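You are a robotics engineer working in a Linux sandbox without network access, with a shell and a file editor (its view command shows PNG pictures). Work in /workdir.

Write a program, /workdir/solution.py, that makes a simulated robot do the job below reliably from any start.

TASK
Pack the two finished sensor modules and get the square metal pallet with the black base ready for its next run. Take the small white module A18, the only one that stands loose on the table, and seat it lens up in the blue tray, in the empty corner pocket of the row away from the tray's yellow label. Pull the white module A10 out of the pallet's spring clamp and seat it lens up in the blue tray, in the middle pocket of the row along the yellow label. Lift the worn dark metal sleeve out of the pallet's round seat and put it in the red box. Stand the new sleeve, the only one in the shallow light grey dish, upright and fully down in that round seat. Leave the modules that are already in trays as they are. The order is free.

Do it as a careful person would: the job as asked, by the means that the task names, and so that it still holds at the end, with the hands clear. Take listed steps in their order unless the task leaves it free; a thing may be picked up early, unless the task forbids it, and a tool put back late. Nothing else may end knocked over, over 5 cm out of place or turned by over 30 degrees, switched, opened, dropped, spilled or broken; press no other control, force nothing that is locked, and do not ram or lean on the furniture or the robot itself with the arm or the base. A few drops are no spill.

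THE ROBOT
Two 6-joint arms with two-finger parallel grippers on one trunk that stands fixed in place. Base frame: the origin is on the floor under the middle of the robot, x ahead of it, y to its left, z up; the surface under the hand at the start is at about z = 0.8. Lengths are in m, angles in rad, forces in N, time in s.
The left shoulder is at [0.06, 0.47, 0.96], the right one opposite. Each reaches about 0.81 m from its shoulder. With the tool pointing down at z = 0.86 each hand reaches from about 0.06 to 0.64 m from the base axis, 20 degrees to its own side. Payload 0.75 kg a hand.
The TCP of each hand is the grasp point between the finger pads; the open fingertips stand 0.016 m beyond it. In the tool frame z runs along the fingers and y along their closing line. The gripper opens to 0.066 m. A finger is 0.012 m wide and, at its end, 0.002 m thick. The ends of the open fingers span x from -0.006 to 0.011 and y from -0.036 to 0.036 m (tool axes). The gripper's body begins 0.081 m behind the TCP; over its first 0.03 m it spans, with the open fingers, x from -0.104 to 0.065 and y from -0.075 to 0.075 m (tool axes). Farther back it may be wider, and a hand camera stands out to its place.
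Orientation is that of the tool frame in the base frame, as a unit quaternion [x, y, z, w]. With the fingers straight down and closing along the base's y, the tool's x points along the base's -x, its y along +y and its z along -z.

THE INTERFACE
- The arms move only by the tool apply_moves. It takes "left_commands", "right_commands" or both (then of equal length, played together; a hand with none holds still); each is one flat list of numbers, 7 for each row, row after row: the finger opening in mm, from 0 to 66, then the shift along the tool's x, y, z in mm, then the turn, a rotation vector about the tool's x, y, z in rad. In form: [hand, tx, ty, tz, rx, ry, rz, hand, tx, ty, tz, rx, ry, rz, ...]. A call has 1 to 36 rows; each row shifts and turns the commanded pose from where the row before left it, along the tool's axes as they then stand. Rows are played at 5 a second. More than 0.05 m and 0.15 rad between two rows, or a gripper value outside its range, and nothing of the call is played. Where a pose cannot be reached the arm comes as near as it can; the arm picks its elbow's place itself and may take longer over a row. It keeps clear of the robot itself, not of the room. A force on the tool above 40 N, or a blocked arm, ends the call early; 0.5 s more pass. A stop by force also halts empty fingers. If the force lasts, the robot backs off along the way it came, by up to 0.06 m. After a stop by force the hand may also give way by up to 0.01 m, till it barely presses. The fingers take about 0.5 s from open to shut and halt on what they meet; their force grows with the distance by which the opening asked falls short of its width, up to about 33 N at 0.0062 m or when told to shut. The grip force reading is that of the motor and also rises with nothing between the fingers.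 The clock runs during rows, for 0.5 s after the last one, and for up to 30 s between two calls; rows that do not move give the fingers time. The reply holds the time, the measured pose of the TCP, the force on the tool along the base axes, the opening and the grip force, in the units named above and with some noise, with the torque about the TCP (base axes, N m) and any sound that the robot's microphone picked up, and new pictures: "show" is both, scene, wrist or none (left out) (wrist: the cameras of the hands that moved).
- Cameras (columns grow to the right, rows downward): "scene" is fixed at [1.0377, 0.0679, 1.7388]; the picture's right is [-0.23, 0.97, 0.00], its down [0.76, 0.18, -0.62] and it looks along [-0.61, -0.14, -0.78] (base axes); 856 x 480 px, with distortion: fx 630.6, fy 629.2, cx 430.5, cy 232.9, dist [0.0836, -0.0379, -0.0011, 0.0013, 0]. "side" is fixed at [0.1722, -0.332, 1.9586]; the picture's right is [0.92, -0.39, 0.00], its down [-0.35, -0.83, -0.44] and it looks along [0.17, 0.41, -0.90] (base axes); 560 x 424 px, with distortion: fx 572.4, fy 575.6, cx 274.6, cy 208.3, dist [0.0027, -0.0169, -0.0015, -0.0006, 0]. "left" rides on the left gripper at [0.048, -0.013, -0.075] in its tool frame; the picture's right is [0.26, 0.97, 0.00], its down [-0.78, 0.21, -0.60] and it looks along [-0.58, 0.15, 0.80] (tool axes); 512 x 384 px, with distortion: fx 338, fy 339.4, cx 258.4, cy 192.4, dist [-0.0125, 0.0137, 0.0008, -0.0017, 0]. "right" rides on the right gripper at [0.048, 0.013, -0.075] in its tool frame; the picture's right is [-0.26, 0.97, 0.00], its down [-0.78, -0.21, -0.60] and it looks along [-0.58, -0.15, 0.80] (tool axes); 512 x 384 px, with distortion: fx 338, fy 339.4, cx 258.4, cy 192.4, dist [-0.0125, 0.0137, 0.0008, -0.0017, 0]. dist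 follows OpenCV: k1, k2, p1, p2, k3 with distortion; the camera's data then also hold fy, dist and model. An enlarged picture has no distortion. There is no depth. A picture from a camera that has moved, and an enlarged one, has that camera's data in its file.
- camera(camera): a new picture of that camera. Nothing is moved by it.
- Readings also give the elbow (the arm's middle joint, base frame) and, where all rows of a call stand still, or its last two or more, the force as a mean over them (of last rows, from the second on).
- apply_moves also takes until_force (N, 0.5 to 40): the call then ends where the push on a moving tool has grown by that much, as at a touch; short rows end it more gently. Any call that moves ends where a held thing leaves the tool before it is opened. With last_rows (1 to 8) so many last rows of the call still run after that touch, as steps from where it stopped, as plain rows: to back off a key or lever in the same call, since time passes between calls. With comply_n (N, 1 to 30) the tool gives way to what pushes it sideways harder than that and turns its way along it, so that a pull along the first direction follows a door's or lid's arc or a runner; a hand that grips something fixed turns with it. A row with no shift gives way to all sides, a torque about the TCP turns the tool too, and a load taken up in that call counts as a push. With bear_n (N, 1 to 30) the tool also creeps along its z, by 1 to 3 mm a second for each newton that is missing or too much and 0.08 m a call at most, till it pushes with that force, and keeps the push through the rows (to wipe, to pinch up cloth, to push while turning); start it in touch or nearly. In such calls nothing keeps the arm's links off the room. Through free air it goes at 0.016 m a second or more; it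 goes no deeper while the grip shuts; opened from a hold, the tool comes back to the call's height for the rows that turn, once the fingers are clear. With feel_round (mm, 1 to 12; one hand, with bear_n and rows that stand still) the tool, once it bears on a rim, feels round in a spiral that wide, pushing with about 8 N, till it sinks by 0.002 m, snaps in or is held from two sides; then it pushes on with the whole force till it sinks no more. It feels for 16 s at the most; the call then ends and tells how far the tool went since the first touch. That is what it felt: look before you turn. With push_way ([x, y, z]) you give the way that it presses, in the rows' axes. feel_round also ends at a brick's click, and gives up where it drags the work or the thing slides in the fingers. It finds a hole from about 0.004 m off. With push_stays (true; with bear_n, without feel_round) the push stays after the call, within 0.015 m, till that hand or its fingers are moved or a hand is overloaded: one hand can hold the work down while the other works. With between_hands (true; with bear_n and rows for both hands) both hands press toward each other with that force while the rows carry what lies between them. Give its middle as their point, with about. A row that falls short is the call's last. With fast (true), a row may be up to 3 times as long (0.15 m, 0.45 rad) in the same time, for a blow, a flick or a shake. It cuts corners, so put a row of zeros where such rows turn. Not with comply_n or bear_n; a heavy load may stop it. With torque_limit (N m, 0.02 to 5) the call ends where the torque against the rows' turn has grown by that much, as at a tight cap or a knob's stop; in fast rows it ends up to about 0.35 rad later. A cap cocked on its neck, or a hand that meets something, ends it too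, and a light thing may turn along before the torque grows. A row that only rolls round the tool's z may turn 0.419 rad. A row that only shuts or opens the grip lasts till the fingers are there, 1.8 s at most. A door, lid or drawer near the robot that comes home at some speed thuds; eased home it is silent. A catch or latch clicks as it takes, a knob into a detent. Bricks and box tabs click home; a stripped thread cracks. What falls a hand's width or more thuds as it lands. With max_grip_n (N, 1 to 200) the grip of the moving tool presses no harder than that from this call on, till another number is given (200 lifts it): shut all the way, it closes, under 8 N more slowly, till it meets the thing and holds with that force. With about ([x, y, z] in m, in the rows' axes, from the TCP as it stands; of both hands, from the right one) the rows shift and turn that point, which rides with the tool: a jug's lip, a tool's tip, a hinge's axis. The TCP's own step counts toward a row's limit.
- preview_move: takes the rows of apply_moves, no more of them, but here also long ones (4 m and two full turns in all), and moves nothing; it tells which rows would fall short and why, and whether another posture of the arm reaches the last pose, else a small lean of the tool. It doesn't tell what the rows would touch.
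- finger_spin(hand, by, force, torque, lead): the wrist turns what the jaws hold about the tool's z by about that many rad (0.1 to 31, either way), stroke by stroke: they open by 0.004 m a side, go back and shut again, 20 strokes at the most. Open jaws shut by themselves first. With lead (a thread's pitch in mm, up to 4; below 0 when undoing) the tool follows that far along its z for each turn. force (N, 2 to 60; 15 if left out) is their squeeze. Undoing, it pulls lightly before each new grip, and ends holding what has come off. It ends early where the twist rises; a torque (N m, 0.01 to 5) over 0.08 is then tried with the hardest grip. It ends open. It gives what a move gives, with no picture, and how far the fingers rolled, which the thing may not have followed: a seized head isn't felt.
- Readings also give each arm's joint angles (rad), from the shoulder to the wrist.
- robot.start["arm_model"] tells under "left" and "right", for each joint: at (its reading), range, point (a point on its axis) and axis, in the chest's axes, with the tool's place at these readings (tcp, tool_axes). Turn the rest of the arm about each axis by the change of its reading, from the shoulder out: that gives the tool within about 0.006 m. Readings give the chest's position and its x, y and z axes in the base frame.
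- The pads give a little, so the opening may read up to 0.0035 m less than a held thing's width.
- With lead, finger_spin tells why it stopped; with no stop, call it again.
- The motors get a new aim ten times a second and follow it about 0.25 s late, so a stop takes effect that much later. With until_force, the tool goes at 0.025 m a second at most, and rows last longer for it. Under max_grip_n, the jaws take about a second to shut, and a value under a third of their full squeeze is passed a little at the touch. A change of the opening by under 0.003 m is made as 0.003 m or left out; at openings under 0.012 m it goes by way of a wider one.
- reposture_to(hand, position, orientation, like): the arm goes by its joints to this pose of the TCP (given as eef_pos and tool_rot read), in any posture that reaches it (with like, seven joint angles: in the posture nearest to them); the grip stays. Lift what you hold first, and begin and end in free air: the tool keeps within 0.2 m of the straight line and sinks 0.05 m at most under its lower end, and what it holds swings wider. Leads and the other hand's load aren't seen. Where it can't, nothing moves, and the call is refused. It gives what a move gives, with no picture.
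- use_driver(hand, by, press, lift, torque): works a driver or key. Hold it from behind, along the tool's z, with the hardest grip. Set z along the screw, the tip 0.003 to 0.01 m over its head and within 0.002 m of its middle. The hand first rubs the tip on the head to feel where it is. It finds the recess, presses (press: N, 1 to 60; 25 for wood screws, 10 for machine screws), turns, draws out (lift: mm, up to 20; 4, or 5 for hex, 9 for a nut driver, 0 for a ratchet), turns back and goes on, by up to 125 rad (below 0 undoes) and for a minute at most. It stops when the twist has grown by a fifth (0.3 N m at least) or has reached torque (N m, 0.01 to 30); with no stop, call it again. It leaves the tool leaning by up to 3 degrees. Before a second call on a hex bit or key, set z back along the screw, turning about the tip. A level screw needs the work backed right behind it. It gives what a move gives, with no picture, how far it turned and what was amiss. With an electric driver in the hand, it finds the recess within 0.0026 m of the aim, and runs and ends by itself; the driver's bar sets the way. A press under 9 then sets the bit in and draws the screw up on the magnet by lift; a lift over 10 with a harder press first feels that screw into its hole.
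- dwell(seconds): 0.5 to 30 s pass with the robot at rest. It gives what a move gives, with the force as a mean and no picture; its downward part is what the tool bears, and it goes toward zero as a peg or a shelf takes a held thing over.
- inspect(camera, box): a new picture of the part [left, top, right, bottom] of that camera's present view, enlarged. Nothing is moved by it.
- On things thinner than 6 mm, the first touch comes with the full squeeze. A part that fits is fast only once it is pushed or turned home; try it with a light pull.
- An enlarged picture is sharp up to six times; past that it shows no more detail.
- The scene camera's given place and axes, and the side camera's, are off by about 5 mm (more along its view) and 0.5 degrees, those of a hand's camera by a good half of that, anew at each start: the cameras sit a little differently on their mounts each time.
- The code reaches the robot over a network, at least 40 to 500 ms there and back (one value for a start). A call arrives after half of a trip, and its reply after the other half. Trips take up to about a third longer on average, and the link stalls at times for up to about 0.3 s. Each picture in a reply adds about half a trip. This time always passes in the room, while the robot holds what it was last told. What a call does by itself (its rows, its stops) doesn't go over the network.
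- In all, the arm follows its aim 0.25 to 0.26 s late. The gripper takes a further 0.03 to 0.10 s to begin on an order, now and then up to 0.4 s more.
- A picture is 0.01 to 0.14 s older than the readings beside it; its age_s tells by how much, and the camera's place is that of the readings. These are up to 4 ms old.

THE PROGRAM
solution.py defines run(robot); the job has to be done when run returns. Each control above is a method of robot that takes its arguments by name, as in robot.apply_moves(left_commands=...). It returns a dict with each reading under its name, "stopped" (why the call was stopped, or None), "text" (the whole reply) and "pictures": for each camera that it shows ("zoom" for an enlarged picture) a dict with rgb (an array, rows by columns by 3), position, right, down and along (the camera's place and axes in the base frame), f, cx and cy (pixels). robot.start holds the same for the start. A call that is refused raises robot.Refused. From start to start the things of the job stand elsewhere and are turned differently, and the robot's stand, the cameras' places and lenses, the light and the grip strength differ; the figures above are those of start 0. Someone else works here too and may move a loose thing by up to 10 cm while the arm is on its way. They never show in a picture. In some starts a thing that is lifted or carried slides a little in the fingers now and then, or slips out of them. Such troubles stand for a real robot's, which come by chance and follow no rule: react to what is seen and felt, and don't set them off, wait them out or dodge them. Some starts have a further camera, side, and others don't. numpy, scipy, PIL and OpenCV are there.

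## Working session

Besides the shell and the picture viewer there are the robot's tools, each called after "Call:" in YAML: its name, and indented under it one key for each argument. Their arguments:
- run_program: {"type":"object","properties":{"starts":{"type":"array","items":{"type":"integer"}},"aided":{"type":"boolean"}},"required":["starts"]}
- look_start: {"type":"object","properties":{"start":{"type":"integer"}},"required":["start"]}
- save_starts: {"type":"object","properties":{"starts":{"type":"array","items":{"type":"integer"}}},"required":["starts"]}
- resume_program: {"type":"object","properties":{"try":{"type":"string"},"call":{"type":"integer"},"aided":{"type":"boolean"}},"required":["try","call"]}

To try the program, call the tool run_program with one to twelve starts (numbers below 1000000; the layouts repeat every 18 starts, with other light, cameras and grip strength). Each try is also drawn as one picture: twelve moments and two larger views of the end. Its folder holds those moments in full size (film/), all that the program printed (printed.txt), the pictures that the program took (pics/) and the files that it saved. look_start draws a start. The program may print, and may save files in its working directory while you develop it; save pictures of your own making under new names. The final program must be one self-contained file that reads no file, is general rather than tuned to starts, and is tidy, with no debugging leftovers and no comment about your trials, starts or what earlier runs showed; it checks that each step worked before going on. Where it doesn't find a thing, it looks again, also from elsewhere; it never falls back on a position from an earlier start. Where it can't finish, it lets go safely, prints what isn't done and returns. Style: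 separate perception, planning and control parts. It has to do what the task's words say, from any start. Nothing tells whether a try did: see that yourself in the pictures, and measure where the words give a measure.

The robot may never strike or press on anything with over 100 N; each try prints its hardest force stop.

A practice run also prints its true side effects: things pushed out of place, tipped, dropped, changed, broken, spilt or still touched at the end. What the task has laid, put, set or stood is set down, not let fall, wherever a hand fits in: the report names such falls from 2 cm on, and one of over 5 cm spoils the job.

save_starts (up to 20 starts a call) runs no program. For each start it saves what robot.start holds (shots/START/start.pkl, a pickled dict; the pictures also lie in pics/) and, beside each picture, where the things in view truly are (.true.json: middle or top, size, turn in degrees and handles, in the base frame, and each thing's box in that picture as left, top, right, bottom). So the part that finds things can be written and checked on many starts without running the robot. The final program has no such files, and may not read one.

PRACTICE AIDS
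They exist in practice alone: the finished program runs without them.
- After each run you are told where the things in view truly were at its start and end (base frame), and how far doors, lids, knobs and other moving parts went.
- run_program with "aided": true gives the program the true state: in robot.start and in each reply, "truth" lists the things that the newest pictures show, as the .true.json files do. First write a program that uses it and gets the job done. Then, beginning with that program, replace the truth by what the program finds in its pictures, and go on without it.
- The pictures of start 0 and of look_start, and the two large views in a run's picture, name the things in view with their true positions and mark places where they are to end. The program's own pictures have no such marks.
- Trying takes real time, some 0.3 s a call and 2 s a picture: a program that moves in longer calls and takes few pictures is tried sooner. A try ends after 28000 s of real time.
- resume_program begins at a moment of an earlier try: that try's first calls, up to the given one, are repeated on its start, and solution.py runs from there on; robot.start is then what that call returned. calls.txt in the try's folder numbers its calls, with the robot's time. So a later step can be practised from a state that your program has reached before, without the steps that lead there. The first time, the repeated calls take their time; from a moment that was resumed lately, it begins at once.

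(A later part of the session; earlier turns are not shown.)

View /workdir/runs/032_start216/film.png

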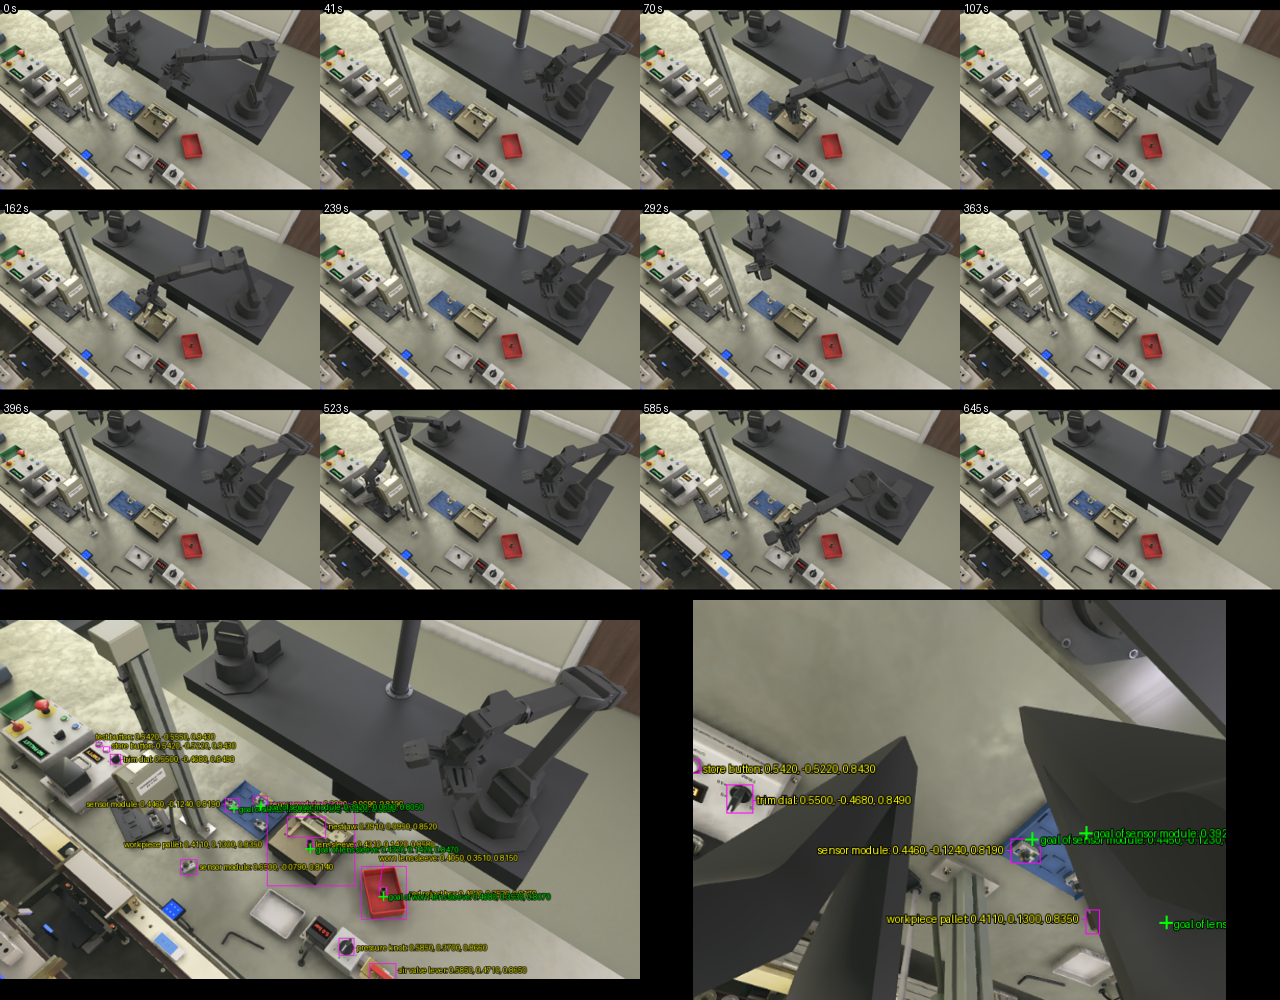

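```bash
cd /workdir && cat src/p5_world.py
```

```text
class Belief:
    """A Kalman filter over named poses and vectors.

    `ties` are dicts {name: matrix}, which give some error as a sum over the errors of the named values.
    """

    def __init__(self):
        self.values, self.spans, self.covariance = {}, {}, np.zeros((0, 0))

    def __getitem__(self, name):
        return self.values[name]

    def _matrix(self, ties, rows):
        H = np.zeros((rows, len(self.covariance)))
        for name, matrix in ties.items():
            H[:, self.spans[name]] = matrix
        return H

    def set(self, name, value, covariance, ties=None):
        size = len(covariance)
        if name not in self.spans:
            self.spans[name] = slice(len(self.covariance), len(self.covariance) + size)
            self.covariance = np.pad(self.covariance, (0, size))
        span, H = self.spans[name], self._matrix(ties or {}, size)
        shared = H @ self.covariance
        self.covariance[span], self.covariance[:, span] = shared, shared.T
        self.covariance[span, span] = shared @ H.T + covariance
        self.values[name] = value

    def loosen(self, covariance, effects):
        """Allows for an unseen change, which moves each named value by its matrix in `effects`."""
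        G = self._matrix({name: matrix.T for name, matrix in effects.items()}, len(covariance)).T
        self.covariance += G @ covariance @ G.T

    def covariance_of(self, ties):
        H = self._matrix(ties, 6)
        return H @ self.covariance @ H.T

    def learn(self, ties, before, step, after):
        """Takes in that the tied error, so far of covariance `before`, is `step` with covariance `after`."""
        gain = self.covariance @ self._matrix(ties, 6).T @ np.linalg.inv(before)
        self.covariance -= gain @ (before - after) @ gain.T
        self.covariance = (self.covariance + self.covariance.T) / 2
        change = gain @ step
        for name, value in self.values.items():
            part = change[self.spans[name]]
            self.values[name] = value @ twist(part) if value.ndim == 2 else value + part


def resting(T, shift, turn, sink=0.2 * MM, lean=0.15 * DEG):
    """Covariance, in a thing's axes, of its pose on a level surface."""
    A = adjoint(pose(rotation=T[:3, :3].T))
    return A @ spread((shift, shift, sink), (lean, lean, turn)) @ A.T


class Hand:
    """What is known of one arm: its last reading, its camera's mount and what it holds."""

    def __init__(self, side, start):
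        self.side = side
        self.joints, self.opening = read_joints(side, start), start[side + "_opening"]
        self.mount = self.given_mount = inverse(forward(side, self.joints)) @ View(start["pictures"][side]).pose
        self.mount_score = 0.2
        self.held = self.hold = self.sight = self.width = None
        self.palm = palm_solids(side)


class World:
    """Where the things and the hands truly are, as far as the pictures tell.

    The error of each arm is modelled as six joint offsets and a shift of its shoulder.
    """

    SEEN, CLEAR = 0.2, 0.3
    ARM_ERROR = np.diag(np.r_[np.array([1.0, 1.0, 1.5, 3.0, 3.0, 3.0]) * DEG, np.full(3, 4 * MM)] ** 2)

    def __init__(self, start):
        self.belief = Belief()
        self.kinds, self.hosts, self.rests, self.lost = {}, {}, {}, {}
        self.missed, self.clutter = [], Clutter()
        self.hands = {side: Hand(side, start) for side in SIDES}
        self.given = {name: View(start["pictures"][name]).pose for name in ("scene", "side")
                      if name in start["pictures"]}
        for side in SIDES:
            self.forget(side)
        for name, T in self.given.items():
            self.belief.set(name, T, spread((5 * MM, 5 * MM, 8 * MM), 0.5 * DEG))
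        for side in SIDES:
            self.calibrate(View(start["pictures"][side], side))

    def __getitem__(self, name):
        hand = self.holder(name)
        return self.tool(hand.side) @ hand.hold if hand else self.belief[name]

    def __contains__(self, name):
        return name in self.kinds

    # ---- the arms

    def frames(self, side, q=None):
        """True poses of upper arm, forearm and tool at these readings."""
        error = self.belief[side]
        return pose(error[6:]) @ links(side, (self.hands[side].joints if q is None else q) + error[:6])

    def tool(self, side, q=None):
        return self.frames(side, q)[2]

    def joints_for(self, side, T):
        """The readings at which the tool truly has these poses."""
        error = self.belief[side]
        return joints_for(side, pose(-error[6:]) @ T) - error[:6]

    def take_reading(self, reply):
        for side, hand in self.hands.items():
            joints = read_joints(side, reply)
            way = np.abs(joints - hand.joints)
            if way.max() > 0.002:
                drift = np.r_[0.0008 + 0.01 * way + 0.003 * way[:5].max(), np.full(3, 0.0002 + 0.002 * way.max())]
                self.belief.loosen(np.diag(drift ** 2), {side: np.eye(9)})
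            hand.joints, hand.opening = joints, reply[side + "_opening"]

    def forget(self, side):
        self.belief.set(side, np.zeros(9), self.ARM_ERROR)

    def distrust(self, side):
        self.belief.loosen(self.ARM_ERROR / 12, {side: np.eye(9)})

    def arm_solids(self, side):
        hand, (upper, fore, tool) = self.hands[side], self.frames(side)
        return [solid.moved(tool) for solid in hand.palm + finger_solids(hand.opening)] + [
            Solid.box((-35, 85), (-50, 50), (-60, 330)).moved(upper),
            Solid.box((-30, 30), (-45, 45), (-30, 320)).moved(fore)]

    # ---- the things

    def holder(self, name):
        return next((hand for hand in self.hands.values() if hand.held == name), None)

    def lying_about(self):
        return [name for name in self.kinds if not self.holder(name)]

    def hulls(self, but=None):
        return [solid.moved(self[name]) for name in self.lying_about() if name != but
                for solid in self.kinds[name].hull]

    def enter(self, name, kind, T, covariance, host=None):
        """Notes a thing; one that rests on a host shares the host's error."""
        ties = {host: adjoint(inverse(T) @ self[host])} if host else None
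        self.kinds[name], self.hosts[name] = kind, host
        self.belief.set(name, T, covariance, ties)
        for guest, (guest_kind, stance) in self.lost.pop(name, {}).items():
            self.enter(guest, guest_kind, T @ stance, resting(stance, 1.5 * MM, 3 * DEG), name)

    def ground(self, point):
        """The thing that would bear what stands at a point, or None for the table."""
        for host in FLOORS:
            if host in self:
                if (np.abs(apply(inverse(self[host]), point)) < self.kinds[host].corners.max(axis=0))[:2].all():
                    return host
        return None

    def note_rest(self, name):
        host = self.hosts[name]
        self.rests[name] = host, inverse(self[host]) @ self[name] if host else self[name]

    def guests(self, host):
        return [name for name in self.lying_about() if self.hosts[name] == host]

    def unsettle(self, name, shift, turn):
        """Allows for a thing having slid and turned on its ground, with all that rests on it."""
        effects = {other: adjoint(inverse(self[other]) @ self[name]) for other in [name] + self.guests(name)}
        self.belief.loosen(resting(self[name], shift, turn), effects)

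    def lose(self, name):
        """Takes a thing off the map, with what rests on it; its last pose is kept."""
        hand = self.holder(name)
        if hand:
            self.belief.values[name], hand.held = self[name], None
        else:
            self.note_rest(name)
        self.lost[name] = {guest: (self.kinds.pop(guest), inverse(self[name]) @ self[guest])
                           for guest in self.guests(name)}
        self.missed.append((name, self[name][:2, 3]))
        self.kinds.pop(name)

    def proof(self, name, T):
        """The evidence that a small thing needs to count as found at T; more where it was missed again and again."""
        times = sum(other == name and np.linalg.norm(T[:2, 3] - place) < 0.015 for other, place in self.missed)
        return SMALL[name].proof + 0.08 * max(times - 1, 0)

    # ---- the cameras

    def view(self, camera, picture):
        view = View(picture, camera)
        self.aim(view)
        return view

    def aim(self, view, but=None):
        """Gives the view its camera's pose as now believed, and the bodies in its way."""
        hand = self.hands.get(view.camera)
        if hand:
            tool = self.tool(hand.side)
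            view.pose = tool @ hand.mount
            view.screens = [solid.moved(tool) for solid in finger_solids(hand.opening)]
        else:
            view.pose = self.belief[view.camera]
            view.screens = [solid for side in SIDES for solid in self.arm_solids(side)]
        for name, kind in self.kinds.items():
            if name != but:
                view.screens += [solid.moved(self[name]) for solid in kind.shape.solids]

    def camera_ties(self, camera, T, q=None):
        """How the camera's error seems to move a thing at T."""
        if camera in self.given:
            return {camera: -adjoint(inverse(T) @ self.belief[camera])}
        q = self.hands[camera].joints if q is None else q
        tool = self.tool(camera, q)
        J = np.c_[jacobian(camera, q + self.belief[camera][:6]), np.vstack([tool[:3, :3].T, np.zeros((3, 3))])]
        return {camera: -adjoint(inverse(T) @ tool) @ J}

    def try_pose(self, view, kind, T, covariance, ties=None):
        """Fits a thing that may be at T, without believing it yet."""
        ties = {**self.camera_ties(view.camera, T), **(ties or {})}
        blur = spread(0.15 * MM + 0.002 * kind.radius, (1 * MM / kind.radius + 0.01) * 0.1)
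        prior = Fit(T, self.belief.covariance_of(ties) + covariance + blur)
        return prior, locate(view, kind.shape, prior), ties

    def observe(self, view, name, least=SEEN, within=np.inf):
        """Looks for a known thing near its believed pose, and learns from it; whether it is seen."""
        self.aim(view, but=name)
        prior, fit, ties = self.try_pose(view, self.kinds[name], self[name], 0, {name: np.eye(6)})
        if not self.kinds[name].period:
            fit.pose = fit.pose @ standing(0, 0, -difference(prior.pose, fit.pose)[5], 0)
        step = difference(prior.pose, fit.pose)
        if fit.score < least or fit.count < 25 or np.linalg.norm(step[:3]) > within:
            return False
        self.belief.learn(ties, prior.covariance, step, fit.covariance)
        seen = inverse(view.pose) @ fit.pose
        self.aim(view, but=name)
        if np.linalg.norm(step[:3]) > 4 * MM:
            rest = difference(inverse(view.pose) @ self[name], seen)
            self.belief.learn(ties, prior.covariance, rest, prior.covariance)
        return True

    def observe_widely(self, view, name):
        """Looks farther out for a thing, as if it had been nudged or the arm's error had changed."""
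        kept = self.belief.covariance.copy()
        self.distrust(view.camera)
        self.unsettle(name, 4 * MM, 6 * DEG)
        seen = self.observe(view, name, least=self.CLEAR, within=0.015)
        if not seen:
            self.belief.covariance = kept
        return seen

    def doubt(self, side, q, name):
        """How far off a thing may be from where the hand, at these joint readings, would expect it."""
        ties = {**self.camera_ties(side, self[name], q), name: np.eye(6)}
        return math.sqrt(np.linalg.eigvalsh(self.belief.covariance_of(ties)[:3, :3]).max())

    def in_sight(self, view, name):
        """The share of a thing's edges that the view should show."""
        self.aim(view, but=name)
        return Outline(view, self.kinds[name].shape, self[name], most=100).share

    def calibrate(self, view):
        """Finds how the camera sits on its hand, from the outlines of the empty fingers."""
        hand = self.hands[view.camera]
        view.pose, view.screens = hand.given_mount, []
        A = adjoint(view.pose)
        fit = locate(view, finger_shape(hand.opening), Fit(np.eye(4), A @ spread(3 * MM, 0.3 * DEG) @ A.T))
        if fit.score > hand.mount_score:
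            hand.mount, hand.mount_score = inverse(fit.pose) @ view.pose, fit.score
        self.aim(view)
        return fit

    def take_hold(self, view, name):
        """Notes that the hand has closed on a thing, and how that looks from its camera."""
        self.note_rest(name)
        self._note_hold(view, name, self[name])

    def _note_hold(self, view, name, T):
        hand = self.hands[view.camera]
        self.aim(view, but=name)
        hand.sight, hand.width = as_seen(view, self.kinds[name].shape, T), hand.opening
        hand.held, hand.hold, self.hosts[name] = name, inverse(self.tool(hand.side)) @ T, None

    def _feel(self, ties, axis, shift):
        """Takes in that a touch has shown the tied error's shift along one axis."""
        before = self.belief.covariance_of(ties) + spread(0.5 * MM, 0.1 * DEG)
        gain = before[axis] / (before[axis, axis] + (0.3 * MM) ** 2)
        self.belief.learn(ties, before, gain * shift, before - np.outer(gain, before[axis]))

    def touch(self, side, level):
        """Learns the arm's error in height from what it holds having met the ground at this level."""
        T = pose(self[self.hands[side].held][:3, 3])
        self._feel(self.camera_ties(side, T), 2, T[2, 3] - level)

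    def centre(self, side, name, T):
        """Learns from fingers that have shut on a thing that it is centred, as with the tool at T in its frame."""
        between = self[name] @ T @ pose(TIP)
        ties = {**self.camera_ties(side, between), name: adjoint(inverse(between) @ self[name])}
        self._feel(ties, 1, -(inverse(self.tool(side)) @ between)[1, 3])

    def let_go(self, view, host, level):
        """Notes how a thing has settled as the fingers opened: upright on a level, or otherwise."""
        hand = self.hands[view.camera]
        name, T = hand.held, self[hand.held]
        self.aim(view, but=name)
        upright = levelled(T, level)
        settled = locate(view, hand.sight, Fit(upright, resting(upright, MM, 2 * DEG, 0.6 * MM, 0.7 * DEG)))
        askew = locate(view, hand.sight, Fit(T, spread(2.5 * MM, 7 * DEG)))
        hand.held = None
        if settled.evidence > askew.evidence - 0.15:
            T = levelled(settled.pose, level)
            self.enter(name, self.kinds[name], T, resting(T, 0.7 * MM, DEG), host)
        else:
            self.enter(name, self.kinds[name], askew.pose, spread(MM, 3 * DEG), host)

    def observe_held(self, view, in_touch):
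        """Follows the held thing where the view clearly shows that it has slid down or swung in the fingers.

        A sleeve, which is held by its middle, hardly swings unless it touches something.
        """
        hand = self.hands[view.camera]
        self.aim(view, but=hand.held)
        A = adjoint(inverse(hand.hold) @ pose(TIP))

        def fit(covariance):
            return locate(view, hand.sight, Fit(self[hand.held], A @ covariance @ A.T))

        is_module = self.kinds[hand.held] is MODULE
        down = np.r_[self.tool(hand.side)[2, :3] * (3 * MM, 0, 3 * MM), 0, 0, 0]
        swing = (8 if is_module else 4 if in_touch else 1.5) * DEG
        play = spread((0.7 * MM, 0.3 * MM, 0.7 * MM), (DEG, swing, DEG)) + np.outer(down, down)
        still, slid = fit(spread(0.15 * MM, 0.3 * DEG)), fit(play)
        if is_module and max(still.evidence, slid.evidence) < self.CLEAR:
            slid = fit(5 * play)
        if max(still.evidence, slid.evidence) < self.SEEN or hand.opening < hand.width - 5 * MM:
            self._find_in_hand(view)
        elif slid.evidence > max(still.evidence + (0.12 if in_touch else 0.035), self.CLEAR):
            hand.hold = inverse(self.tool(hand.side)) @ slid.pose

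    def _find_in_hand(self, view):
        """Finds the held thing anew. A module may have slid so far that the fingers have shut on its lens tube."""
        hand = self.hands[view.camera]
        kind, tool = self.kinds[hand.held], self.tool(hand.side)
        by_tube = kind is MODULE and hand.opening < 17 * MM
        off_centre = apply(hand.hold, np.array([LENS, 0, 20] if by_tube else [0, 0, 10]) * MM)[1]
        T = shifted(self[hand.held], -off_centre * tool[:3, 1])
        A = adjoint(inverse(T) @ tool @ pose(TIP))
        play = A @ spread((2 * MM, 2 * MM if by_tube else 0.4 * MM, 2 * MM), 4 * DEG) @ A.T
        drops = (8, 12, 16) if hand.opening < hand.width - 5 * MM else (0, 4)
        fit = max((locate(view, kind.shape, Fit(shifted(T, -drop * MM * EZ), play)) for drop in drops),
                  key=lambda fit: fit.evidence)
        if fit.evidence > self.SEEN:
            self._note_hold(view, hand.held, fit.pose)
```

```bash
cd /workdir && sed -n 120,290p src/p7_control.py; grep -n "class Scout" src/*.py
```

```text
        for a, b in zip(corners, corners[1:]):
            tips = forward(self.side, np.linspace(a, b, 6))[:, :3, 3]
            length = np.linalg.norm(np.diff(tips, axis=0), axis=1).sum()
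            count = 2 + int(max(length / 0.025, np.linalg.norm(b - a) / 0.09))
            shares = np.arange(1, count + 1) / count
            path.extend(a + np.outer(shares - 0.1 * np.sin(2 * math.pi * shares), b - a))
        return self.follow(path, show)

    def grip(self, opening, show=False):
        self.opening = min(opening, self.WIDEST)
        return self._play([self.command] * 2, show)


class Scout:
    """Takes pictures, and finds the things in them."""

    AREA = (0.2, 0.78), (-0.5, 0.58)

    def __init__(self, robot, world):
        self.robot, self.world = robot, world

    def look(self, camera):
        return self.world.view(camera, self.robot.camera(camera=camera)["pictures"][camera])

    def close_up(self, view, points):
        """An enlarged picture of the part of a view that holds the points; None if it does not hold them."""
        pixels, depth = view.project(points)
        middle = (pixels.min(axis=0) + pixels.max(axis=0)) / 2
        if depth.min() < 0.02 or not view.inside(middle, -10):
            return None
        size = view.size * np.clip(((np.ptp(pixels, axis=0) + 24) / view.size).max(), 1 / 6, 1)
        corner = np.clip(middle - size / 2, 0, view.size - size)
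        reply = self.robot.inspect(camera=view.camera, box=[int(n) for n in (*corner, *(corner + size))])
        return self.world.view(view.camera, reply["pictures"]["zoom"])

    def study(self, view, but=None):
        """Learns from the large things that a view shows well."""
        world = self.world
        shares = {name: world.in_sight(view, name) for name in LARGE if name in world and name != but}
        for name in sorted(shares, key=shares.get, reverse=True):
            if shares[name] > 0.35:
                world.unsettle(name, 0.5 * MM, 0.3 * DEG)
                world.observe(view, name, least=World.CLEAR)

    def misses(self, view, name, share):
        """Whether a close look does not show a thing, though that share of it should be in sight."""
        world = self.world
        close = self.close_up(view, apply(world[name], world.kinds[name].corners))
        world.unsettle(name, 0.5 * MM, 0.5 * DEG)
        return close is not None and world.in_sight(close, name) > share and not world.observe(close, name)

    def find_host(self, view, name):
        world, kind = self.world, HOSTS[name]
        area = [(at - 0.12, at + 0.12) for at in world[name][:2, 3]] if name in world.lost else self.AREA
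        world.aim(view)
        for fit in search(view, kind, *area)[:4]:
            if fit.evidence < 0.1 or not has_colours(view, kind.shape, fit.pose):
                continue
            T = levelled(fit.pose)
            close = self.close_up(view, apply(T, kind.corners)) or view
            _, seen, _ = world.try_pose(close, kind, T, resting(T, 4 * MM, 4 * DEG))
            if seen.evidence > kind.proof:
                world.enter(name, kind, T, resting(T, 0.015, 5 * DEG))
                world.observe(close, name, least=0.1)
                return True
        return False

    def find_post(self, views):
        """Much else has long plain edges too, so every view has a say on each guess at the post."""
        world, best = self.world, (0.2, None)
        for view in views:
            for guess in search(view, POST, *self.AREA)[:3]:
                for flip in (0, math.pi):
                    T = levelled(guess.pose) @ standing(0, 0, flip, 0)
                    fits = [world.try_pose(other, POST, T, resting(T, 4 * MM, 2 * DEG))[1] for other in views]
                    support = np.mean([fit.evidence for fit in fits])
                    if support > best[0]:
                        best = support, levelled(max(fits, key=lambda fit: fit.evidence).pose)
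            if best[0] > 0.48:
                break
        if best[1] is not None:
            world.enter("post", POST, best[1], resting(best[1], 5 * MM, 2 * DEG))
            for view in views:
                world.observe(view, "post", least=World.CLEAR)

    def find_at(self, view, name, host, stance):
        """Looks whether a small thing stands at a given place, or lies askew there."""
        world, kind = self.world, SMALL[name]
        T = world[host] @ stance if host else stance
        close = self.close_up(view, apply(T, 1.3 * kind.corners))
        if close is None or world.ground(T[:3, 3]) != host:
            return False
        ties = {host: adjoint(inverse(stance))} if host else {name: np.eye(6)}
        leeways = resting(T, 2 * MM, 5 * DEG), spread(3 * MM, 10 * DEG)
        standing_fit, askew = (world.try_pose(close, kind, T, leeway, ties)[1] for leeway in leeways)
        is_askew = askew.evidence - 0.12 > standing_fit.evidence
        if max(standing_fit.evidence, askew.evidence - 0.12) < world.proof(name, T):
            return False
        if is_askew and np.linalg.norm(difference(T, askew.pose)[:3]) > 8 * MM:
            return False
        world.enter(name, kind, askew.pose if is_askew else T, leeways[is_askew], host)
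        world.observe(close, name)
        return True

    def find_around(self, view, name, around, reach, host=None):
        """Looks closely for a small thing within reach of a point, on a host or on the table."""
        world, kind, level = self.world, SMALL[name], TABLE + FLOORS[host]
        spans = np.add.outer(around[:2], (-reach, reach))
        close = self.close_up(view, np.array(list(itertools.product(*(spans + (-0.02, 0.02)), (level, level + 0.03)))))
        if close is None:
            return False
        others = [world[other][:2, 3] for other in world.lying_about() if other not in LARGE]
        for fit in search(close, kind, *spans, level, count=6):
            T = levelled(fit.pose, level)
            if (fit.evidence > world.proof(name, T) and fit.share > 0.45 and world.ground(T[:3, 3]) == host
                    and all(np.linalg.norm(T[:2, 3] - other) > 0.012 for other in others)):
                world.enter(name, kind, T, resting(T, 0.01, 5 * DEG), host)
                world.observe(close, name)
                return True
        return False

    def find_loose(self, view, name):
        """Looks for a small thing at the dark spots on the open table, preferring those near where it was."""
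        self.world.aim(view)
        spots, strengths = dark_spots(view, *self.AREA)
        if not len(spots):
            return False
        bare = bare_around(view, bare_table(view), spots)
        merits = np.minimum(strengths, 0.6) * bare ** 2
        if name in self.world.lost:
            distances = np.linalg.norm(spots - self.world[name][:2, 3], axis=1)
            merits /= 1 + (distances / 0.12) ** 4
            bare *= (distances < 0.15) | (name == "A18")
        return any(bare[index] > 0.4 and self.find_around(view, name, spots[index], 0.018)
                   for index in np.argsort(-merits)[:7])

    def find(self, view, name):
        """Looks for a thing in a view: where it last stood, on the things near there, then on the open table."""
        world = self.world
        if name in HOSTS:
            return self.find_host(view, name)
        if name in world.rests and self.find_at(view, name, *world.rests[name]):
            return True
        hosts = ["dish"] if name == "new" else []
        if name in world.lost:
            hosts = [host for host in HOSTS if host in world
                     and np.linalg.norm((world[host] - world[name])[:2, 3]) < world.kinds[host].radius + 0.05]
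        return (any(self.find_around(view, name, world[host][:3, 3], 0.7 * world.kinds[host].radius, host)
                    for host in hosts if host in world)
                or (name == "A18" or name in world.lost) and self.find_loose(view, name))

    def find_in_pockets(self, view):
        """Which of the tray's pockets the view shows filled (True) or empty (False)."""
        world, found = self.world, {}
        close = self.close_up(view, apply(world["tray"], TRAY.corners))
        if close is None or not world.observe(close, "tray", least=0.25):
            return found
        for pocket, stance in POCKETS.items():
            world.aim(close, but=pocket)
            poses = [world["tray"] @ stance @ standing(0, 0, turn, 0) for turn in (0, math.pi)]
            fit = max((locate(close, MODULE.shape, Fit(T, resting(T, MM, 2 * DEG))) for T in poses),
                      key=lambda fit: fit.evidence)
            if fit.share > 0.5 and fit.count > 60:
                found[pocket] = fit.score > 0.25
                if found[pocket]:
                    T = min(poses, key=lambda T: np.linalg.norm(difference(T, fit.pose)))
                    world.enter(pocket, MODULE, T, resting(T, MM, 2 * DEG), "tray")
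        return found
src/p7_control.py:133:class Scout:
```

```bash
cd /workdir && cat src/p6_planning.py
```

```text
# ======================================================================== planning

class Trouble(Exception):
    """A step did not come out as it should."""


class Impasse(Trouble):
    """Trying again would not help."""


class Lost(Trouble):
    """A thing has to be looked for anew."""

    def __init__(self, name, why="is not where it was"):
        super().__init__(f"{name} {why}")
        self.name = name


class Place:
    """Where a thing is to stand: a pose on a host, or on the table, with a rim of some height round it."""

    def __init__(self, host, stance, rim=0.0, leeway=5 * MM):
        self.host, self.stance, self.rim, self.leeway = host, stance, rim, leeway

    def pose(self, world):
        return world[self.host] @ self.stance if self.host else self.stance

    def holds(self, world, name):
        """Whether a thing stands here, upright and fully down."""
        T = inverse(self.pose(world)) @ world[name]
        return np.linalg.norm(T[:2, 3]) < self.leeway + 1.5 * MM and abs(T[2, 3]) < 2 * MM and lean(T) < 4 * DEG

    def turned(self, angle):
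        return Place(self.host, self.stance @ standing(0, 0, angle, 0), self.rim, self.leeway)


class Tub(Place):
    """A place where a thing may lie in any way."""

    def __init__(self, host):
        super().__init__(host, pose(FLOORS[host] * EZ), leeway=12 * MM)

    def holds(self, world, name):
        return world.hosts[name] == self.host


class Aim:
    """Where to aim within a rim, given the offsets at which a thing did not go in."""

    def __init__(self, leeway, sight):
        line = np.linspace(-4 * MM, 4 * MM, 21)
        self.leeway, self.errors = leeway, np.array(list(itertools.product(line, line)))
        along = self.errors @ unit(sight[:2])
        self.odds = np.exp(-0.5 * (((self.errors ** 2).sum(axis=1) - 0.7 * along ** 2) / (0.7 * MM) ** 2))

    def _fits(self, offsets):
        excess = np.linalg.norm(offsets[..., None, :] + self.errors, axis=-1) - self.leeway
        return 1 / (1 + np.exp(excess / (0.2 * MM)))

    def best(self):
        return np.append(self.errors[(self._fits(self.errors) @ self.odds).argmax()], 0)

    def failed(self, offset):
        self.odds *= 1.02 - self._fits(offset[:2])


class Grasp:
    """An arm, the pose of its tool in a thing's frame, and the thing's width between the fingers.

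    Its `roughness` is a cost, for fingers that do not lie flat on the sides of a module's body.
    """

    def __init__(self, side, T, width, roughness=0.0):
        self.side, self.pose, self.width, self.roughness = side, T, width, roughness

    def turned(self, angle):
        return Grasp(self.side, standing(0, 0, angle, 0) @ self.pose, self.width, self.roughness)


def grasps_from(ways, overreach=0):
    """Grasps by either arm at every tilt, for ways given as turn, lowest point (mm), width (mm) and roughness.

    A tilted pad reaches past that point by the overreach, so that a thin round part cannot squirt out.
    """
    grasps = []
    for side, (turn, lowest, width, roughness), tilt in itertools.product(SIDES, ways, np.arange(-60, 61, 5) * DEG):
        R = rot(turn * EZ) @ rot(tilt * EY) @ POINTING_DOWN
        tip = (lowest + overreach * R[:, 2] * (1, 1, 0) + 5 * abs(math.sin(tilt)) * EZ) * MM
        grasps.append(Grasp(side, pose(tip - R @ TIP, R), width * MM, roughness))
    return grasps


def module_grasps():
    """A module is taken by its body, whose sides the fingers may meet askew, or by its lens tube."""
    body, tube = [], []
    for flip in (0, math.pi):
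        for turn, low, width, most in ((flip, 5.2, 22, 36), (flip + math.pi / 2, 5.8, 34, 12)):
            body += [(turn + askew, (0, 0, low), width / math.cos(askew) + 10 * abs(askew), abs(askew) / (8 * DEG))
                     for askew in np.arange(-most, most + 1, 12) * DEG]
        tube += [(FLEX + flip + askew * DEG, (LENS, 0, 19), 9.6, 4 + abs(askew) / 12) for askew in (-12, 0, 12)]
    return grasps_from(body) + grasps_from(tube, overreach=5)


MODULE_GRASPS, SLEEVE_GRASPS = module_grasps(), grasps_from([(0, (0, 0, 10), 14.6, 0)])
# A pinch on the lens tube from any side may catch the flex cable, and so is not fit to carry a module high.
PINCHES = [pinch for overreach, roughness in ((5, 1), (1, 5)) for pinch in grasps_from(
    [(FLEX + turn, (LENS, 0, 19.5), 14.6, roughness + 3 * math.sin(turn) ** 2) for turn in np.arange(0, 360, 10) * DEG],
    overreach)]


def backed(T, distance):
    return T @ pose(-distance * EZ)


def surface_points(solids, spacing):
    points = []
    for solid in solids:
        for corners in solid.corners[ConvexHull(solid.corners).simplices]:
            n = math.ceil(1.5 * np.linalg.norm(corners - np.roll(corners, 1, axis=0), axis=1).max() / spacing)
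            points.append(np.array([(i, j, n - i - j) for i in range(n + 1) for j in range(n + 1 - i)]) @ corners / n)
    points = np.vstack(points)
    spaced = points[np.unique(np.round(points / spacing), axis=0, return_index=True)[1]]
    return np.vstack([spaced] + [solid.corners for solid in solids])


FINGER_POINTS = np.vstack([surface_points(finger_solids(0)[:1], 4 * MM), surface_points(finger_solids(0)[1:2], 9 * MM)])
PALM_POINTS = {side: surface_points(palm_solids(side), 14 * MM) for side in SIDES}


class Room:
    """Tells how freely one arm stands among the things."""

    def __init__(self, world, side, opening, solids, but=None, caution=1.0, stroke=0.0):
        self.world, self.side, self.solids = world, side, [PLATFORM] + solids
        self.bounds = np.array([(solid.corners.min(axis=0), solid.corners.max(axis=0)) for solid in self.solids])
        tip = FINGER_POINTS[FINGER_POINTS[:, 2] > TIP[2] - 5 * MM]
        finger = np.vstack([FINGER_POINTS, tip - stroke / 4 * EY]) + opening / 2 * EY
        self.points = np.vstack([finger, finger * (1, -1, 1), PALM_POINTS[side]])
        hand = world.hands[side]
        if hand.held and hand.held != but:
            self.points = np.vstack([self.points, apply(hand.hold, world.kinds[hand.held].corners)])
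        self.depths = np.maximum(TIP[2] - self.points[:, 2], 0)
        self.margins = np.r_[0.4 * MM + caution * 0.05 * self.depths, np.full(8, 0.06)]
        self.at_tips = np.r_[self.depths < 12 * MM, np.zeros(8, bool)]

    def slack(self, q):
        """Spare room at the fingertips and at the rest of the arm, and the room above unknown things."""
        _, fore, tool = self.world.frames(self.side, q)
        points = np.vstack([apply(tool, self.points), apply(fore, np.linspace(0, FOREARM, 8)[:, None] * EZ)])
        heights = points[:, 2] - TABLE
        distances = heights.copy()
        near = ((self.bounds[:, 0] < points.max(axis=0) + 0.1)
                & (self.bounds[:, 1] > points.min(axis=0) - 0.1)).all(axis=1)
        for index in np.flatnonzero(near):
            close = points[:, 2] - self.margins < self.bounds[index, 1, 2] + 0.04
            distances[close] = np.minimum(distances[close], self.solids[index].distance(points[close]))
        distances -= self.margins
        unknown = self.world.clutter.at(self.world.clutter.heights, points)
        return (distances[self.at_tips].min(), distances[~self.at_tips].min(),
                np.where(unknown > 0, heights - unknown, 1).min())

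    def hides(self, eye, point):
        return any(solid.hides(eye, point[None], 0)[0] for solid in self.solids)

    def crowding(self, q, wanted):
        """From 0, with the wanted room all round, to 1 where the arm is about to touch something."""
        tips, rest, above = self.slack(q)
        return max(0, 1 - min(tips, rest) / wanted, min(0.7, 0.6 - above / 0.025))


def in_reach(q):
    return within_limits(q, 0.08) & (q[..., 2] > STRAIGHT_ELBOW + 0.36)


def strain(q):
    """What it costs to stand with the elbow nearly straight or the wrist far turned."""
    stretch = np.maximum(0.8 + STRAIGHT_ELBOW - q[..., 2], 0)
    twisted, rolled = np.abs(q[..., 3]), np.abs(q[..., 5])
    return ((stretch / 0.18) ** 2 + 0.5 * np.maximum(twisted - 0.5, 0)
            + 0.02 * rolled ** 2 + (np.maximum(rolled - 2.6, 0) / 0.2) ** 2)


def between(corners, step):
    """Joint angles along straight stretches between the corners, at most `step` apart."""
    return np.vstack([corners[0]] + [np.linspace(a, b, math.ceil(np.abs(b - a).max() / step + 1e-9) + 1)[1:]
                                     for a, b in zip(corners, corners[1:])])


class Planner:
    """Chooses grasps, places to put a thing down on the way, viewpoints and routes."""

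    BACK, LIFT, SPREAD, DETOUR = 0.05, 0.035, 13 * MM, 6.0

    def __init__(self, world):
        self.world = world
        self.random = np.random.default_rng(0)
        self.failures, self.intent = {side: [] for side in SIDES}, None

    def intend(self, side, T):
        self.intent = side, T

    def failed(self):
        """Notes that the work at the intended tool pose went wrong, so that others are preferred from now on."""
        if self.intent:
            self.failures[self.intent[0]].append(self.intent[1])
        self.intent = None

    def _awkwardness(self, side, T):
        """What it costs to work at tool poses of any array shape, leaving the things aside."""
        q = self.world.joints_for(side, np.stack([T, backed(T, self.BACK), shifted(T, self.LIFT * EZ)]))
        tilt = np.arccos(np.clip(-T[..., 2, 2], -1, 1))
        sight = unit(TIP - self.world.hands[side].mount[:3, 3])
        grazing = np.arccos(np.clip(-T[..., 2, :3] @ sight, -1, 1))
        cost = ((tilt / (28 * DEG)) ** 2 + (np.maximum(grazing - 45 * DEG, 0) / (25 * DEG)) ** 2 + strain(q).max(axis=0)
                + 0.02 * (q[0, ..., 5] - self.world.hands[side].joints[5]) ** 2)
        for failure in self.failures[side]:
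            D = inverse(failure) @ T
            cost += 2.5 * (np.linalg.norm(D[..., :3, 3], axis=-1) < 0.03) * (np.trace(D, axis1=-2, axis2=-1) > 3.8)
        return np.where(in_reach(q).all(axis=0) & (tilt < 63 * DEG) & (np.abs(T[..., 2, 1]) < 0.48), cost, np.inf)

    def _tightness(self, room, place, grasp):
        """What it costs to work with a grasp at a place, for the things that stand round it or hide it."""
        T = place @ grasp.pose
        poses = np.stack([T, backed(T, 0.4 * self.BACK), backed(T, self.BACK), shifted(T, self.LIFT * EZ)])
        least = np.full(3, np.inf)
        for q in self.world.joints_for(room.side, poses):
            least = np.minimum(least, room.slack(q))
            if least[1] < 0 or least[0] < -1.5 * MM:
                return np.inf
        tips, rest, above = least
        eye = apply(T, self.world.hands[room.side].mount[:3, 3])
        return (max(-tips, 0) / MM + 3 * max(1 - rest / (9 * MM), 0) ** 2 + min(max(0.005 - above, 0) / 0.005, 5)
                + 8 * room.hides(eye, apply(place, 0.01 * EZ)))

    def _rooms(self, name, caution):
        """Gives, for a grasp of a thing, the room that its arm has with the fingers open."""
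        rooms = functools.cache(lambda side, width: Room(
            self.world, side, width + self.SPREAD, self.world.hulls(name), name, caution, self.SPREAD))
        return lambda grasp: rooms(grasp.side, grasp.width)

    def _easiest(self, T, grasps, rooms, most):
        """For each arm, the easiest of the grasps that can take a thing at T."""
        found = []
        for side in SIDES:
            own = [grasp for grasp in grasps if grasp.side == side]
            costs = self._awkwardness(side, T @ np.array([grasp.pose for grasp in own])) + [g.roughness for g in own]
            easiest = (own[index] for index in np.argsort(costs)[:np.isfinite(costs).sum()])
            found += itertools.islice((grasp for grasp in easiest if self._tightness(rooms(grasp), T, grasp) < 8), most)
        return found

    def _free_spots(self, name, turns):
        """Places on the bare table, well away from the things but no nearer to its edges than they are."""
        world, clutter = self.world, self.world.clutter
        corners = {other: apply(world[other], world.kinds[other].corners) for other in world.lying_about()}
        feet = np.vstack([points[points[:, 2] < TABLE + 0.01, :2] for points in corners.values()])
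        ground = ConvexHull(np.vstack([feet, feet * (0, 1) + (feet[:, 0].min() + 0.02, 0)]))
        free = cv2.erode(np.uint8(clutter.bare), np.ones((7, 7))).astype(bool)[::3, ::3]
        spots = np.c_[clutter.places[::3, ::3][free], np.full(free.sum(), TABLE + 2 * MM)]
        spots = spots[(spots[:, :2] @ ground.equations[:, :2].T + ground.equations[:, 2]).max(axis=1) < 0]
        for other in set(corners) - {name}:
            for solid in world.kinds[other].hull:
                spots = spots[solid.moved(world[other]).distance(spots) > 0.04]
        places = [Place(None, standing(x, y)) for x, y, _ in thinned(spots, 36)] + [Place("pallet", PALLET_TOP)]
        return [place.turned(turn) for place in places for turn in turns]

    def refuge(self, side):
        """The easiest free place for what a hand holds."""
        world, hand = self.world, self.world.hands[side]
        grasp = Grasp(side, inverse(hand.hold), hand.opening)
        room = self._rooms(hand.held, 1.0)(grasp)
        places = self._free_spots(hand.held, np.arange(0, 360, 15) * DEG)
        poses = np.array([place.pose(world) for place in places])
        costs = self._awkwardness(side, poses @ grasp.pose)
        for index in np.argsort(costs)[:np.isfinite(costs).sum()]:
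            if self._tightness(room, poses[index], grasp) < 8:
                return places[index]
        return Place(*world.rests[hand.held])

    def _cheapest(self, costs, known, tightness):
        """The first two legs of the cheapest way from place 0 to place 1, straight or with one stop; or None.

        A leg is a grasp, a place and a turn. Costs that are not `known` get their tightness added as needed.
        """
        while True:
            best = costs.min(axis=2)
            there, onward = best[:, :1] + best, best + best[:, 1:2] + self.DETOUR
            onward[:, 1] = 0
            totals = there.min(axis=0) + onward.min(axis=0)
            stop = 1 + totals[1:].argmin()
            if not np.isfinite(totals[stop]):
                return None
            first, second = there[:, stop].argmin(), onward[:, stop].argmin()
            legs = [(first, 0), (first, stop)] + [(second, stop), (second, 1)] * int(stop > 1)
            legs = [(g, p, costs[g, p].argmin()) for g, p in legs]
            if all(known[leg] for leg in legs):
                return legs[:2]
            for leg in legs:
                if not known[leg]:
                    costs[leg], known[leg] = costs[leg] + tightness(*leg), True

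    def carriage(self, name, goal):
        """The next grasp for a thing, and where to put it with that: at the goal, or where it can be taken anew."""
        return self._carriage(name, goal, 1.0) or self._carriage(name, goal, 0.3)

    def _carriage(self, name, goal, caution):
        world, kind, rooms = self.world, self.world.kinds[name], self._rooms(name, caution)
        grasps = [grasp for grasp in (MODULE_GRASPS if kind is MODULE else SLEEVE_GRASPS) if not grasp.roughness]
        holder = world.holder(name)
        if holder:
            grasps.insert(0, Grasp(holder.side, inverse(holder.hold), holder.opening))
        elif kind is MODULE and (caution < 1 or not world.hosts[name]):
            grasps += self._easiest(world[name], [grasp for grasp in MODULE_GRASPS if grasp.roughness], rooms, 25)
        places = [Place(None, world[name]), goal]
        places += self._free_spots(name, np.arange(0, 360, 30) * DEG if kind.period else [0])
        if kind.period:
            turns = np.array([(0, math.pi * (place is goal)) for place in places])
        else:
            turns = np.tile(np.arange(0, 360, 15) * DEG, (len(places), 1))
        poses = np.array([[place.turned(turn).pose(world) for turn in row] for place, row in zip(places, turns)])
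        costs = np.full((len(grasps),) + turns.shape, np.inf)
        for grasp, row in zip(grasps, costs):
            row[:2] = self._awkwardness(grasp.side, poses[:2] @ grasp.pose) + grasp.roughness
            if np.isfinite(row).any() or holder and grasp is grasps[0]:
                row[2:] = self._awkwardness(grasp.side, poses[2:] @ grasp.pose)
        costs[:, 1] *= 2.5 if goal.leeway < 3 * MM else 1
        known = np.zeros(costs.shape, bool)
        if holder:
            costs[1:, 0], costs[0, 0], known[0, 0] = np.inf, 0, True
        legs = self._cheapest(costs, known, lambda g, p, t: self._tightness(rooms(grasps[g]), poses[p, t], grasps[g]))
        if legs is None:
            return None
        taken, put = turns[legs[0][1:]], turns[legs[1][1:]]
        return grasps[legs[0][0]].turned(taken), places[legs[1][1]].turned(put - taken)

    def _free_shifts(self, name):
        """Short straight ways over the table along which a module touches nothing."""
        world = self.world
        start, solids = world[name][:3, 3] + 2 * MM * EZ, world.hulls(name)
        for length, angle in itertools.product((0.025, 0.05, 0.075, 0.1), np.arange(0, 360, 20) * DEG):
            shift = rot(angle * EZ) @ EX * length
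            way = start + np.linspace(0, 1, 11)[:, None] * shift
            gaps = np.min([solid.distance(way) for solid in solids], axis=0)
            if (gaps.min() > min(0.028, gaps[0] - 0.5 * MM) and gaps[-1] > 0.03
                    and world.clutter.at(world.clutter.heights, way[5:]).max() < 0.005):
                yield shift

    def haul(self, name):
        """A pinch for a module that no grasp reaches, and the tool's pose where it has come within reach; or None."""
        return self._haul(name, 1.0) or self._haul(name, 0.3)

    def _haul(self, name, caution):
        T, rooms = self.world[name], self._rooms(name, caution)
        pinches = self._easiest(T, PINCHES, rooms, 6)
        grasps, count = pinches + [grasp for grasp in MODULE_GRASPS if not grasp.roughness], len(pinches)
        poses = np.array([T, T] + [shifted(T, shift) @ standing(0, 0, turn, 0) for shift in self._free_shifts(name)
                                   for turn in np.arange(-40, 41, 20) * DEG])
        costs = np.array([self._awkwardness(g.side, poses @ g.pose) + g.roughness for g in grasps])[..., None]
        known = np.zeros(costs.shape, bool)
        costs[:count, 1], costs[count:, 0], costs[count:, 1], known[count:, 1] = np.inf, np.inf, 0, True

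        def tightness(g, p, _):
            passed = [T @ twist(difference(T, poses[p]) * share) for share in ((0.5, 1) if g < count else (1,))]
            return max(self._tightness(rooms(grasps[g]), place, grasps[g]) for place in passed)

        legs = self._cheapest(costs, known, tightness)
        return legs and (grasps[legs[0][0]], poses[legs[1][1]] @ grasps[legs[0][0]].pose)

    def room(self, side):
        world = self.world
        return Room(world, side, world.hands[side].opening, world.hulls() + world.arm_solids(SIDES[side == "left"]))

    def roomiest(self, side, poses, costs, wanted):
        """The joints for the cheapest of these tool poses, counting in how crowded they are."""
        room, best = self.room(side), (np.inf, None)
        joints = self.world.joints_for(side, np.array(poses))
        costs = costs + strain(joints)
        for index in np.argsort(costs):
            if costs[index] < best[0] and in_reach(joints[index]):
                crowding = room.crowding(joints[index], wanted)
                if crowding < 1 and costs[index] + 5 * crowding < best[0]:
                    best = costs[index] + 5 * crowding, joints[index]
        if best[1] is None:
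            raise Trouble(f"no free place for the {side} hand")
        return best[1]

    def standoff(self, side, T):
        """Joints for a pose near T that leaves room for what is not yet known and keeps the work in view."""
        shifts = np.array(list(itertools.product(*[np.arange(-3, 4) * 0.012] * 2, (0, 0.012, 0.03))))
        costs = np.linalg.norm(shifts, axis=1) / 0.02 + np.maximum(-shifts @ T[:3, 0], 0) / 0.008
        return self.roomiest(side, [shifted(T, shift) for shift in shifts], costs, 0.022)

    def viewpoint(self, side, point, distance):
        """Joints at which the hand's camera has a free view of a point."""
        hand = self.world.hands[side]
        sight = hand.mount[:3, :3] @ unit([0, -0.2, 1])
        outward = unit((point - SHOULDER[side]) * (1, 1, 0))
        room = self.room(side)
        poses, costs = [], []
        for yaw, tilt, scale in itertools.product(np.arange(12) * 30 * DEG, np.arange(4) * 15 * DEG, (1, 1.3, 1.7)):
            R = rot(tilt * np.cross(outward, EZ)) @ rot(yaw * EZ) @ POINTING_DOWN
            eye = point - scale * distance * R @ sight
            if not room.hides(eye, point + 0.03 * EZ):
                poses.append(pose(eye - R @ hand.mount[:3, 3], R))
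                travel = np.abs(self.world.joints_for(side, poses[-1]) - hand.joints).max()
                costs.append((angle_between(R @ sight, -EZ) / (35 * DEG)) ** 2 + 3 * (scale - 1) + 0.3 * travel)
        if not poses:
            raise Trouble("no free view")
        return self.roomiest(side, poses, costs, 0.04)

    def _detours(self, side, start, end):
        def aside(share, up, inward):
            T = self.world.tool(side, start + share * (end - start))
            toward = unit((SHOULDER[side] - T[:3, 3]) * (1, 1, 0))
            q = self.world.joints_for(side, shifted(T, up * EZ + inward * toward))
            return np.clip(q, LOWEST + 0.1, HIGHEST - 0.1)

        yield [start, end]
        for up, inward in itertools.product((0.015, 0.035, 0.06, 0.1, 0.16), (0, 0.04, 0.1, 0.18)):
            for shares in ((0.5,), (0,), (1,), (0, 1), (0.2, 0.8)):
                yield [start] + [aside(share, up, inward) for share in shares] + [end]

    def _scatter(self, start, end):
        for _ in range(150):
            sway = self.random.normal(size=(2, 6)) * (0.3, 0.3, 0.4, 0.15, 0.3, 0.3) * self.random.uniform(0.2, 1)
            yield [start, *np.clip(np.array([start, end]) + sway, LOWEST + 0.1, HIGHEST - 0.1), end]

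    def route(self, side, end):
        """Corners, as joint angles, of a short way to the end that keeps clear of everything."""
        room, start = self.room(side), self.world.hands[side].joints
        ends = [room.crowding(q, 0.025) for q in (start, end)]

        def length(corners):
            tips = self.world.tool(side, between(corners, 0.3))[:, :3, 3]
            return np.linalg.norm(np.diff(tips, axis=0), axis=1).sum() + 0.02 * np.abs(np.diff(corners, axis=0)).sum()

        best = (np.inf, None)
        for candidates in (self._detours(side, start, end), self._scatter(start, end)):
            measured = [(length(corners), corners) for corners in candidates]
            for cost, corners in sorted(measured, key=lambda pair: pair[0]):
                if cost >= best[0]:
                    break
                path = between(corners, 0.04)
                for q in path[self.random.permutation(len(path))]:
                    crowding = room.crowding(q, 0.025)
                    allowed = max(0.85, *(at - 2 * np.abs(q - near).max() + 0.05
                                          for at, near in zip(ends, (start, end))))
                    cost += np.inf if crowding > allowed else 0.12 * crowding ** 2
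                    if cost >= best[0]:
                        break
                else:
                    best = cost, corners
            if best[1] is not None:
                return best[1]
        raise Trouble(f"no free way for the {side} arm")
```

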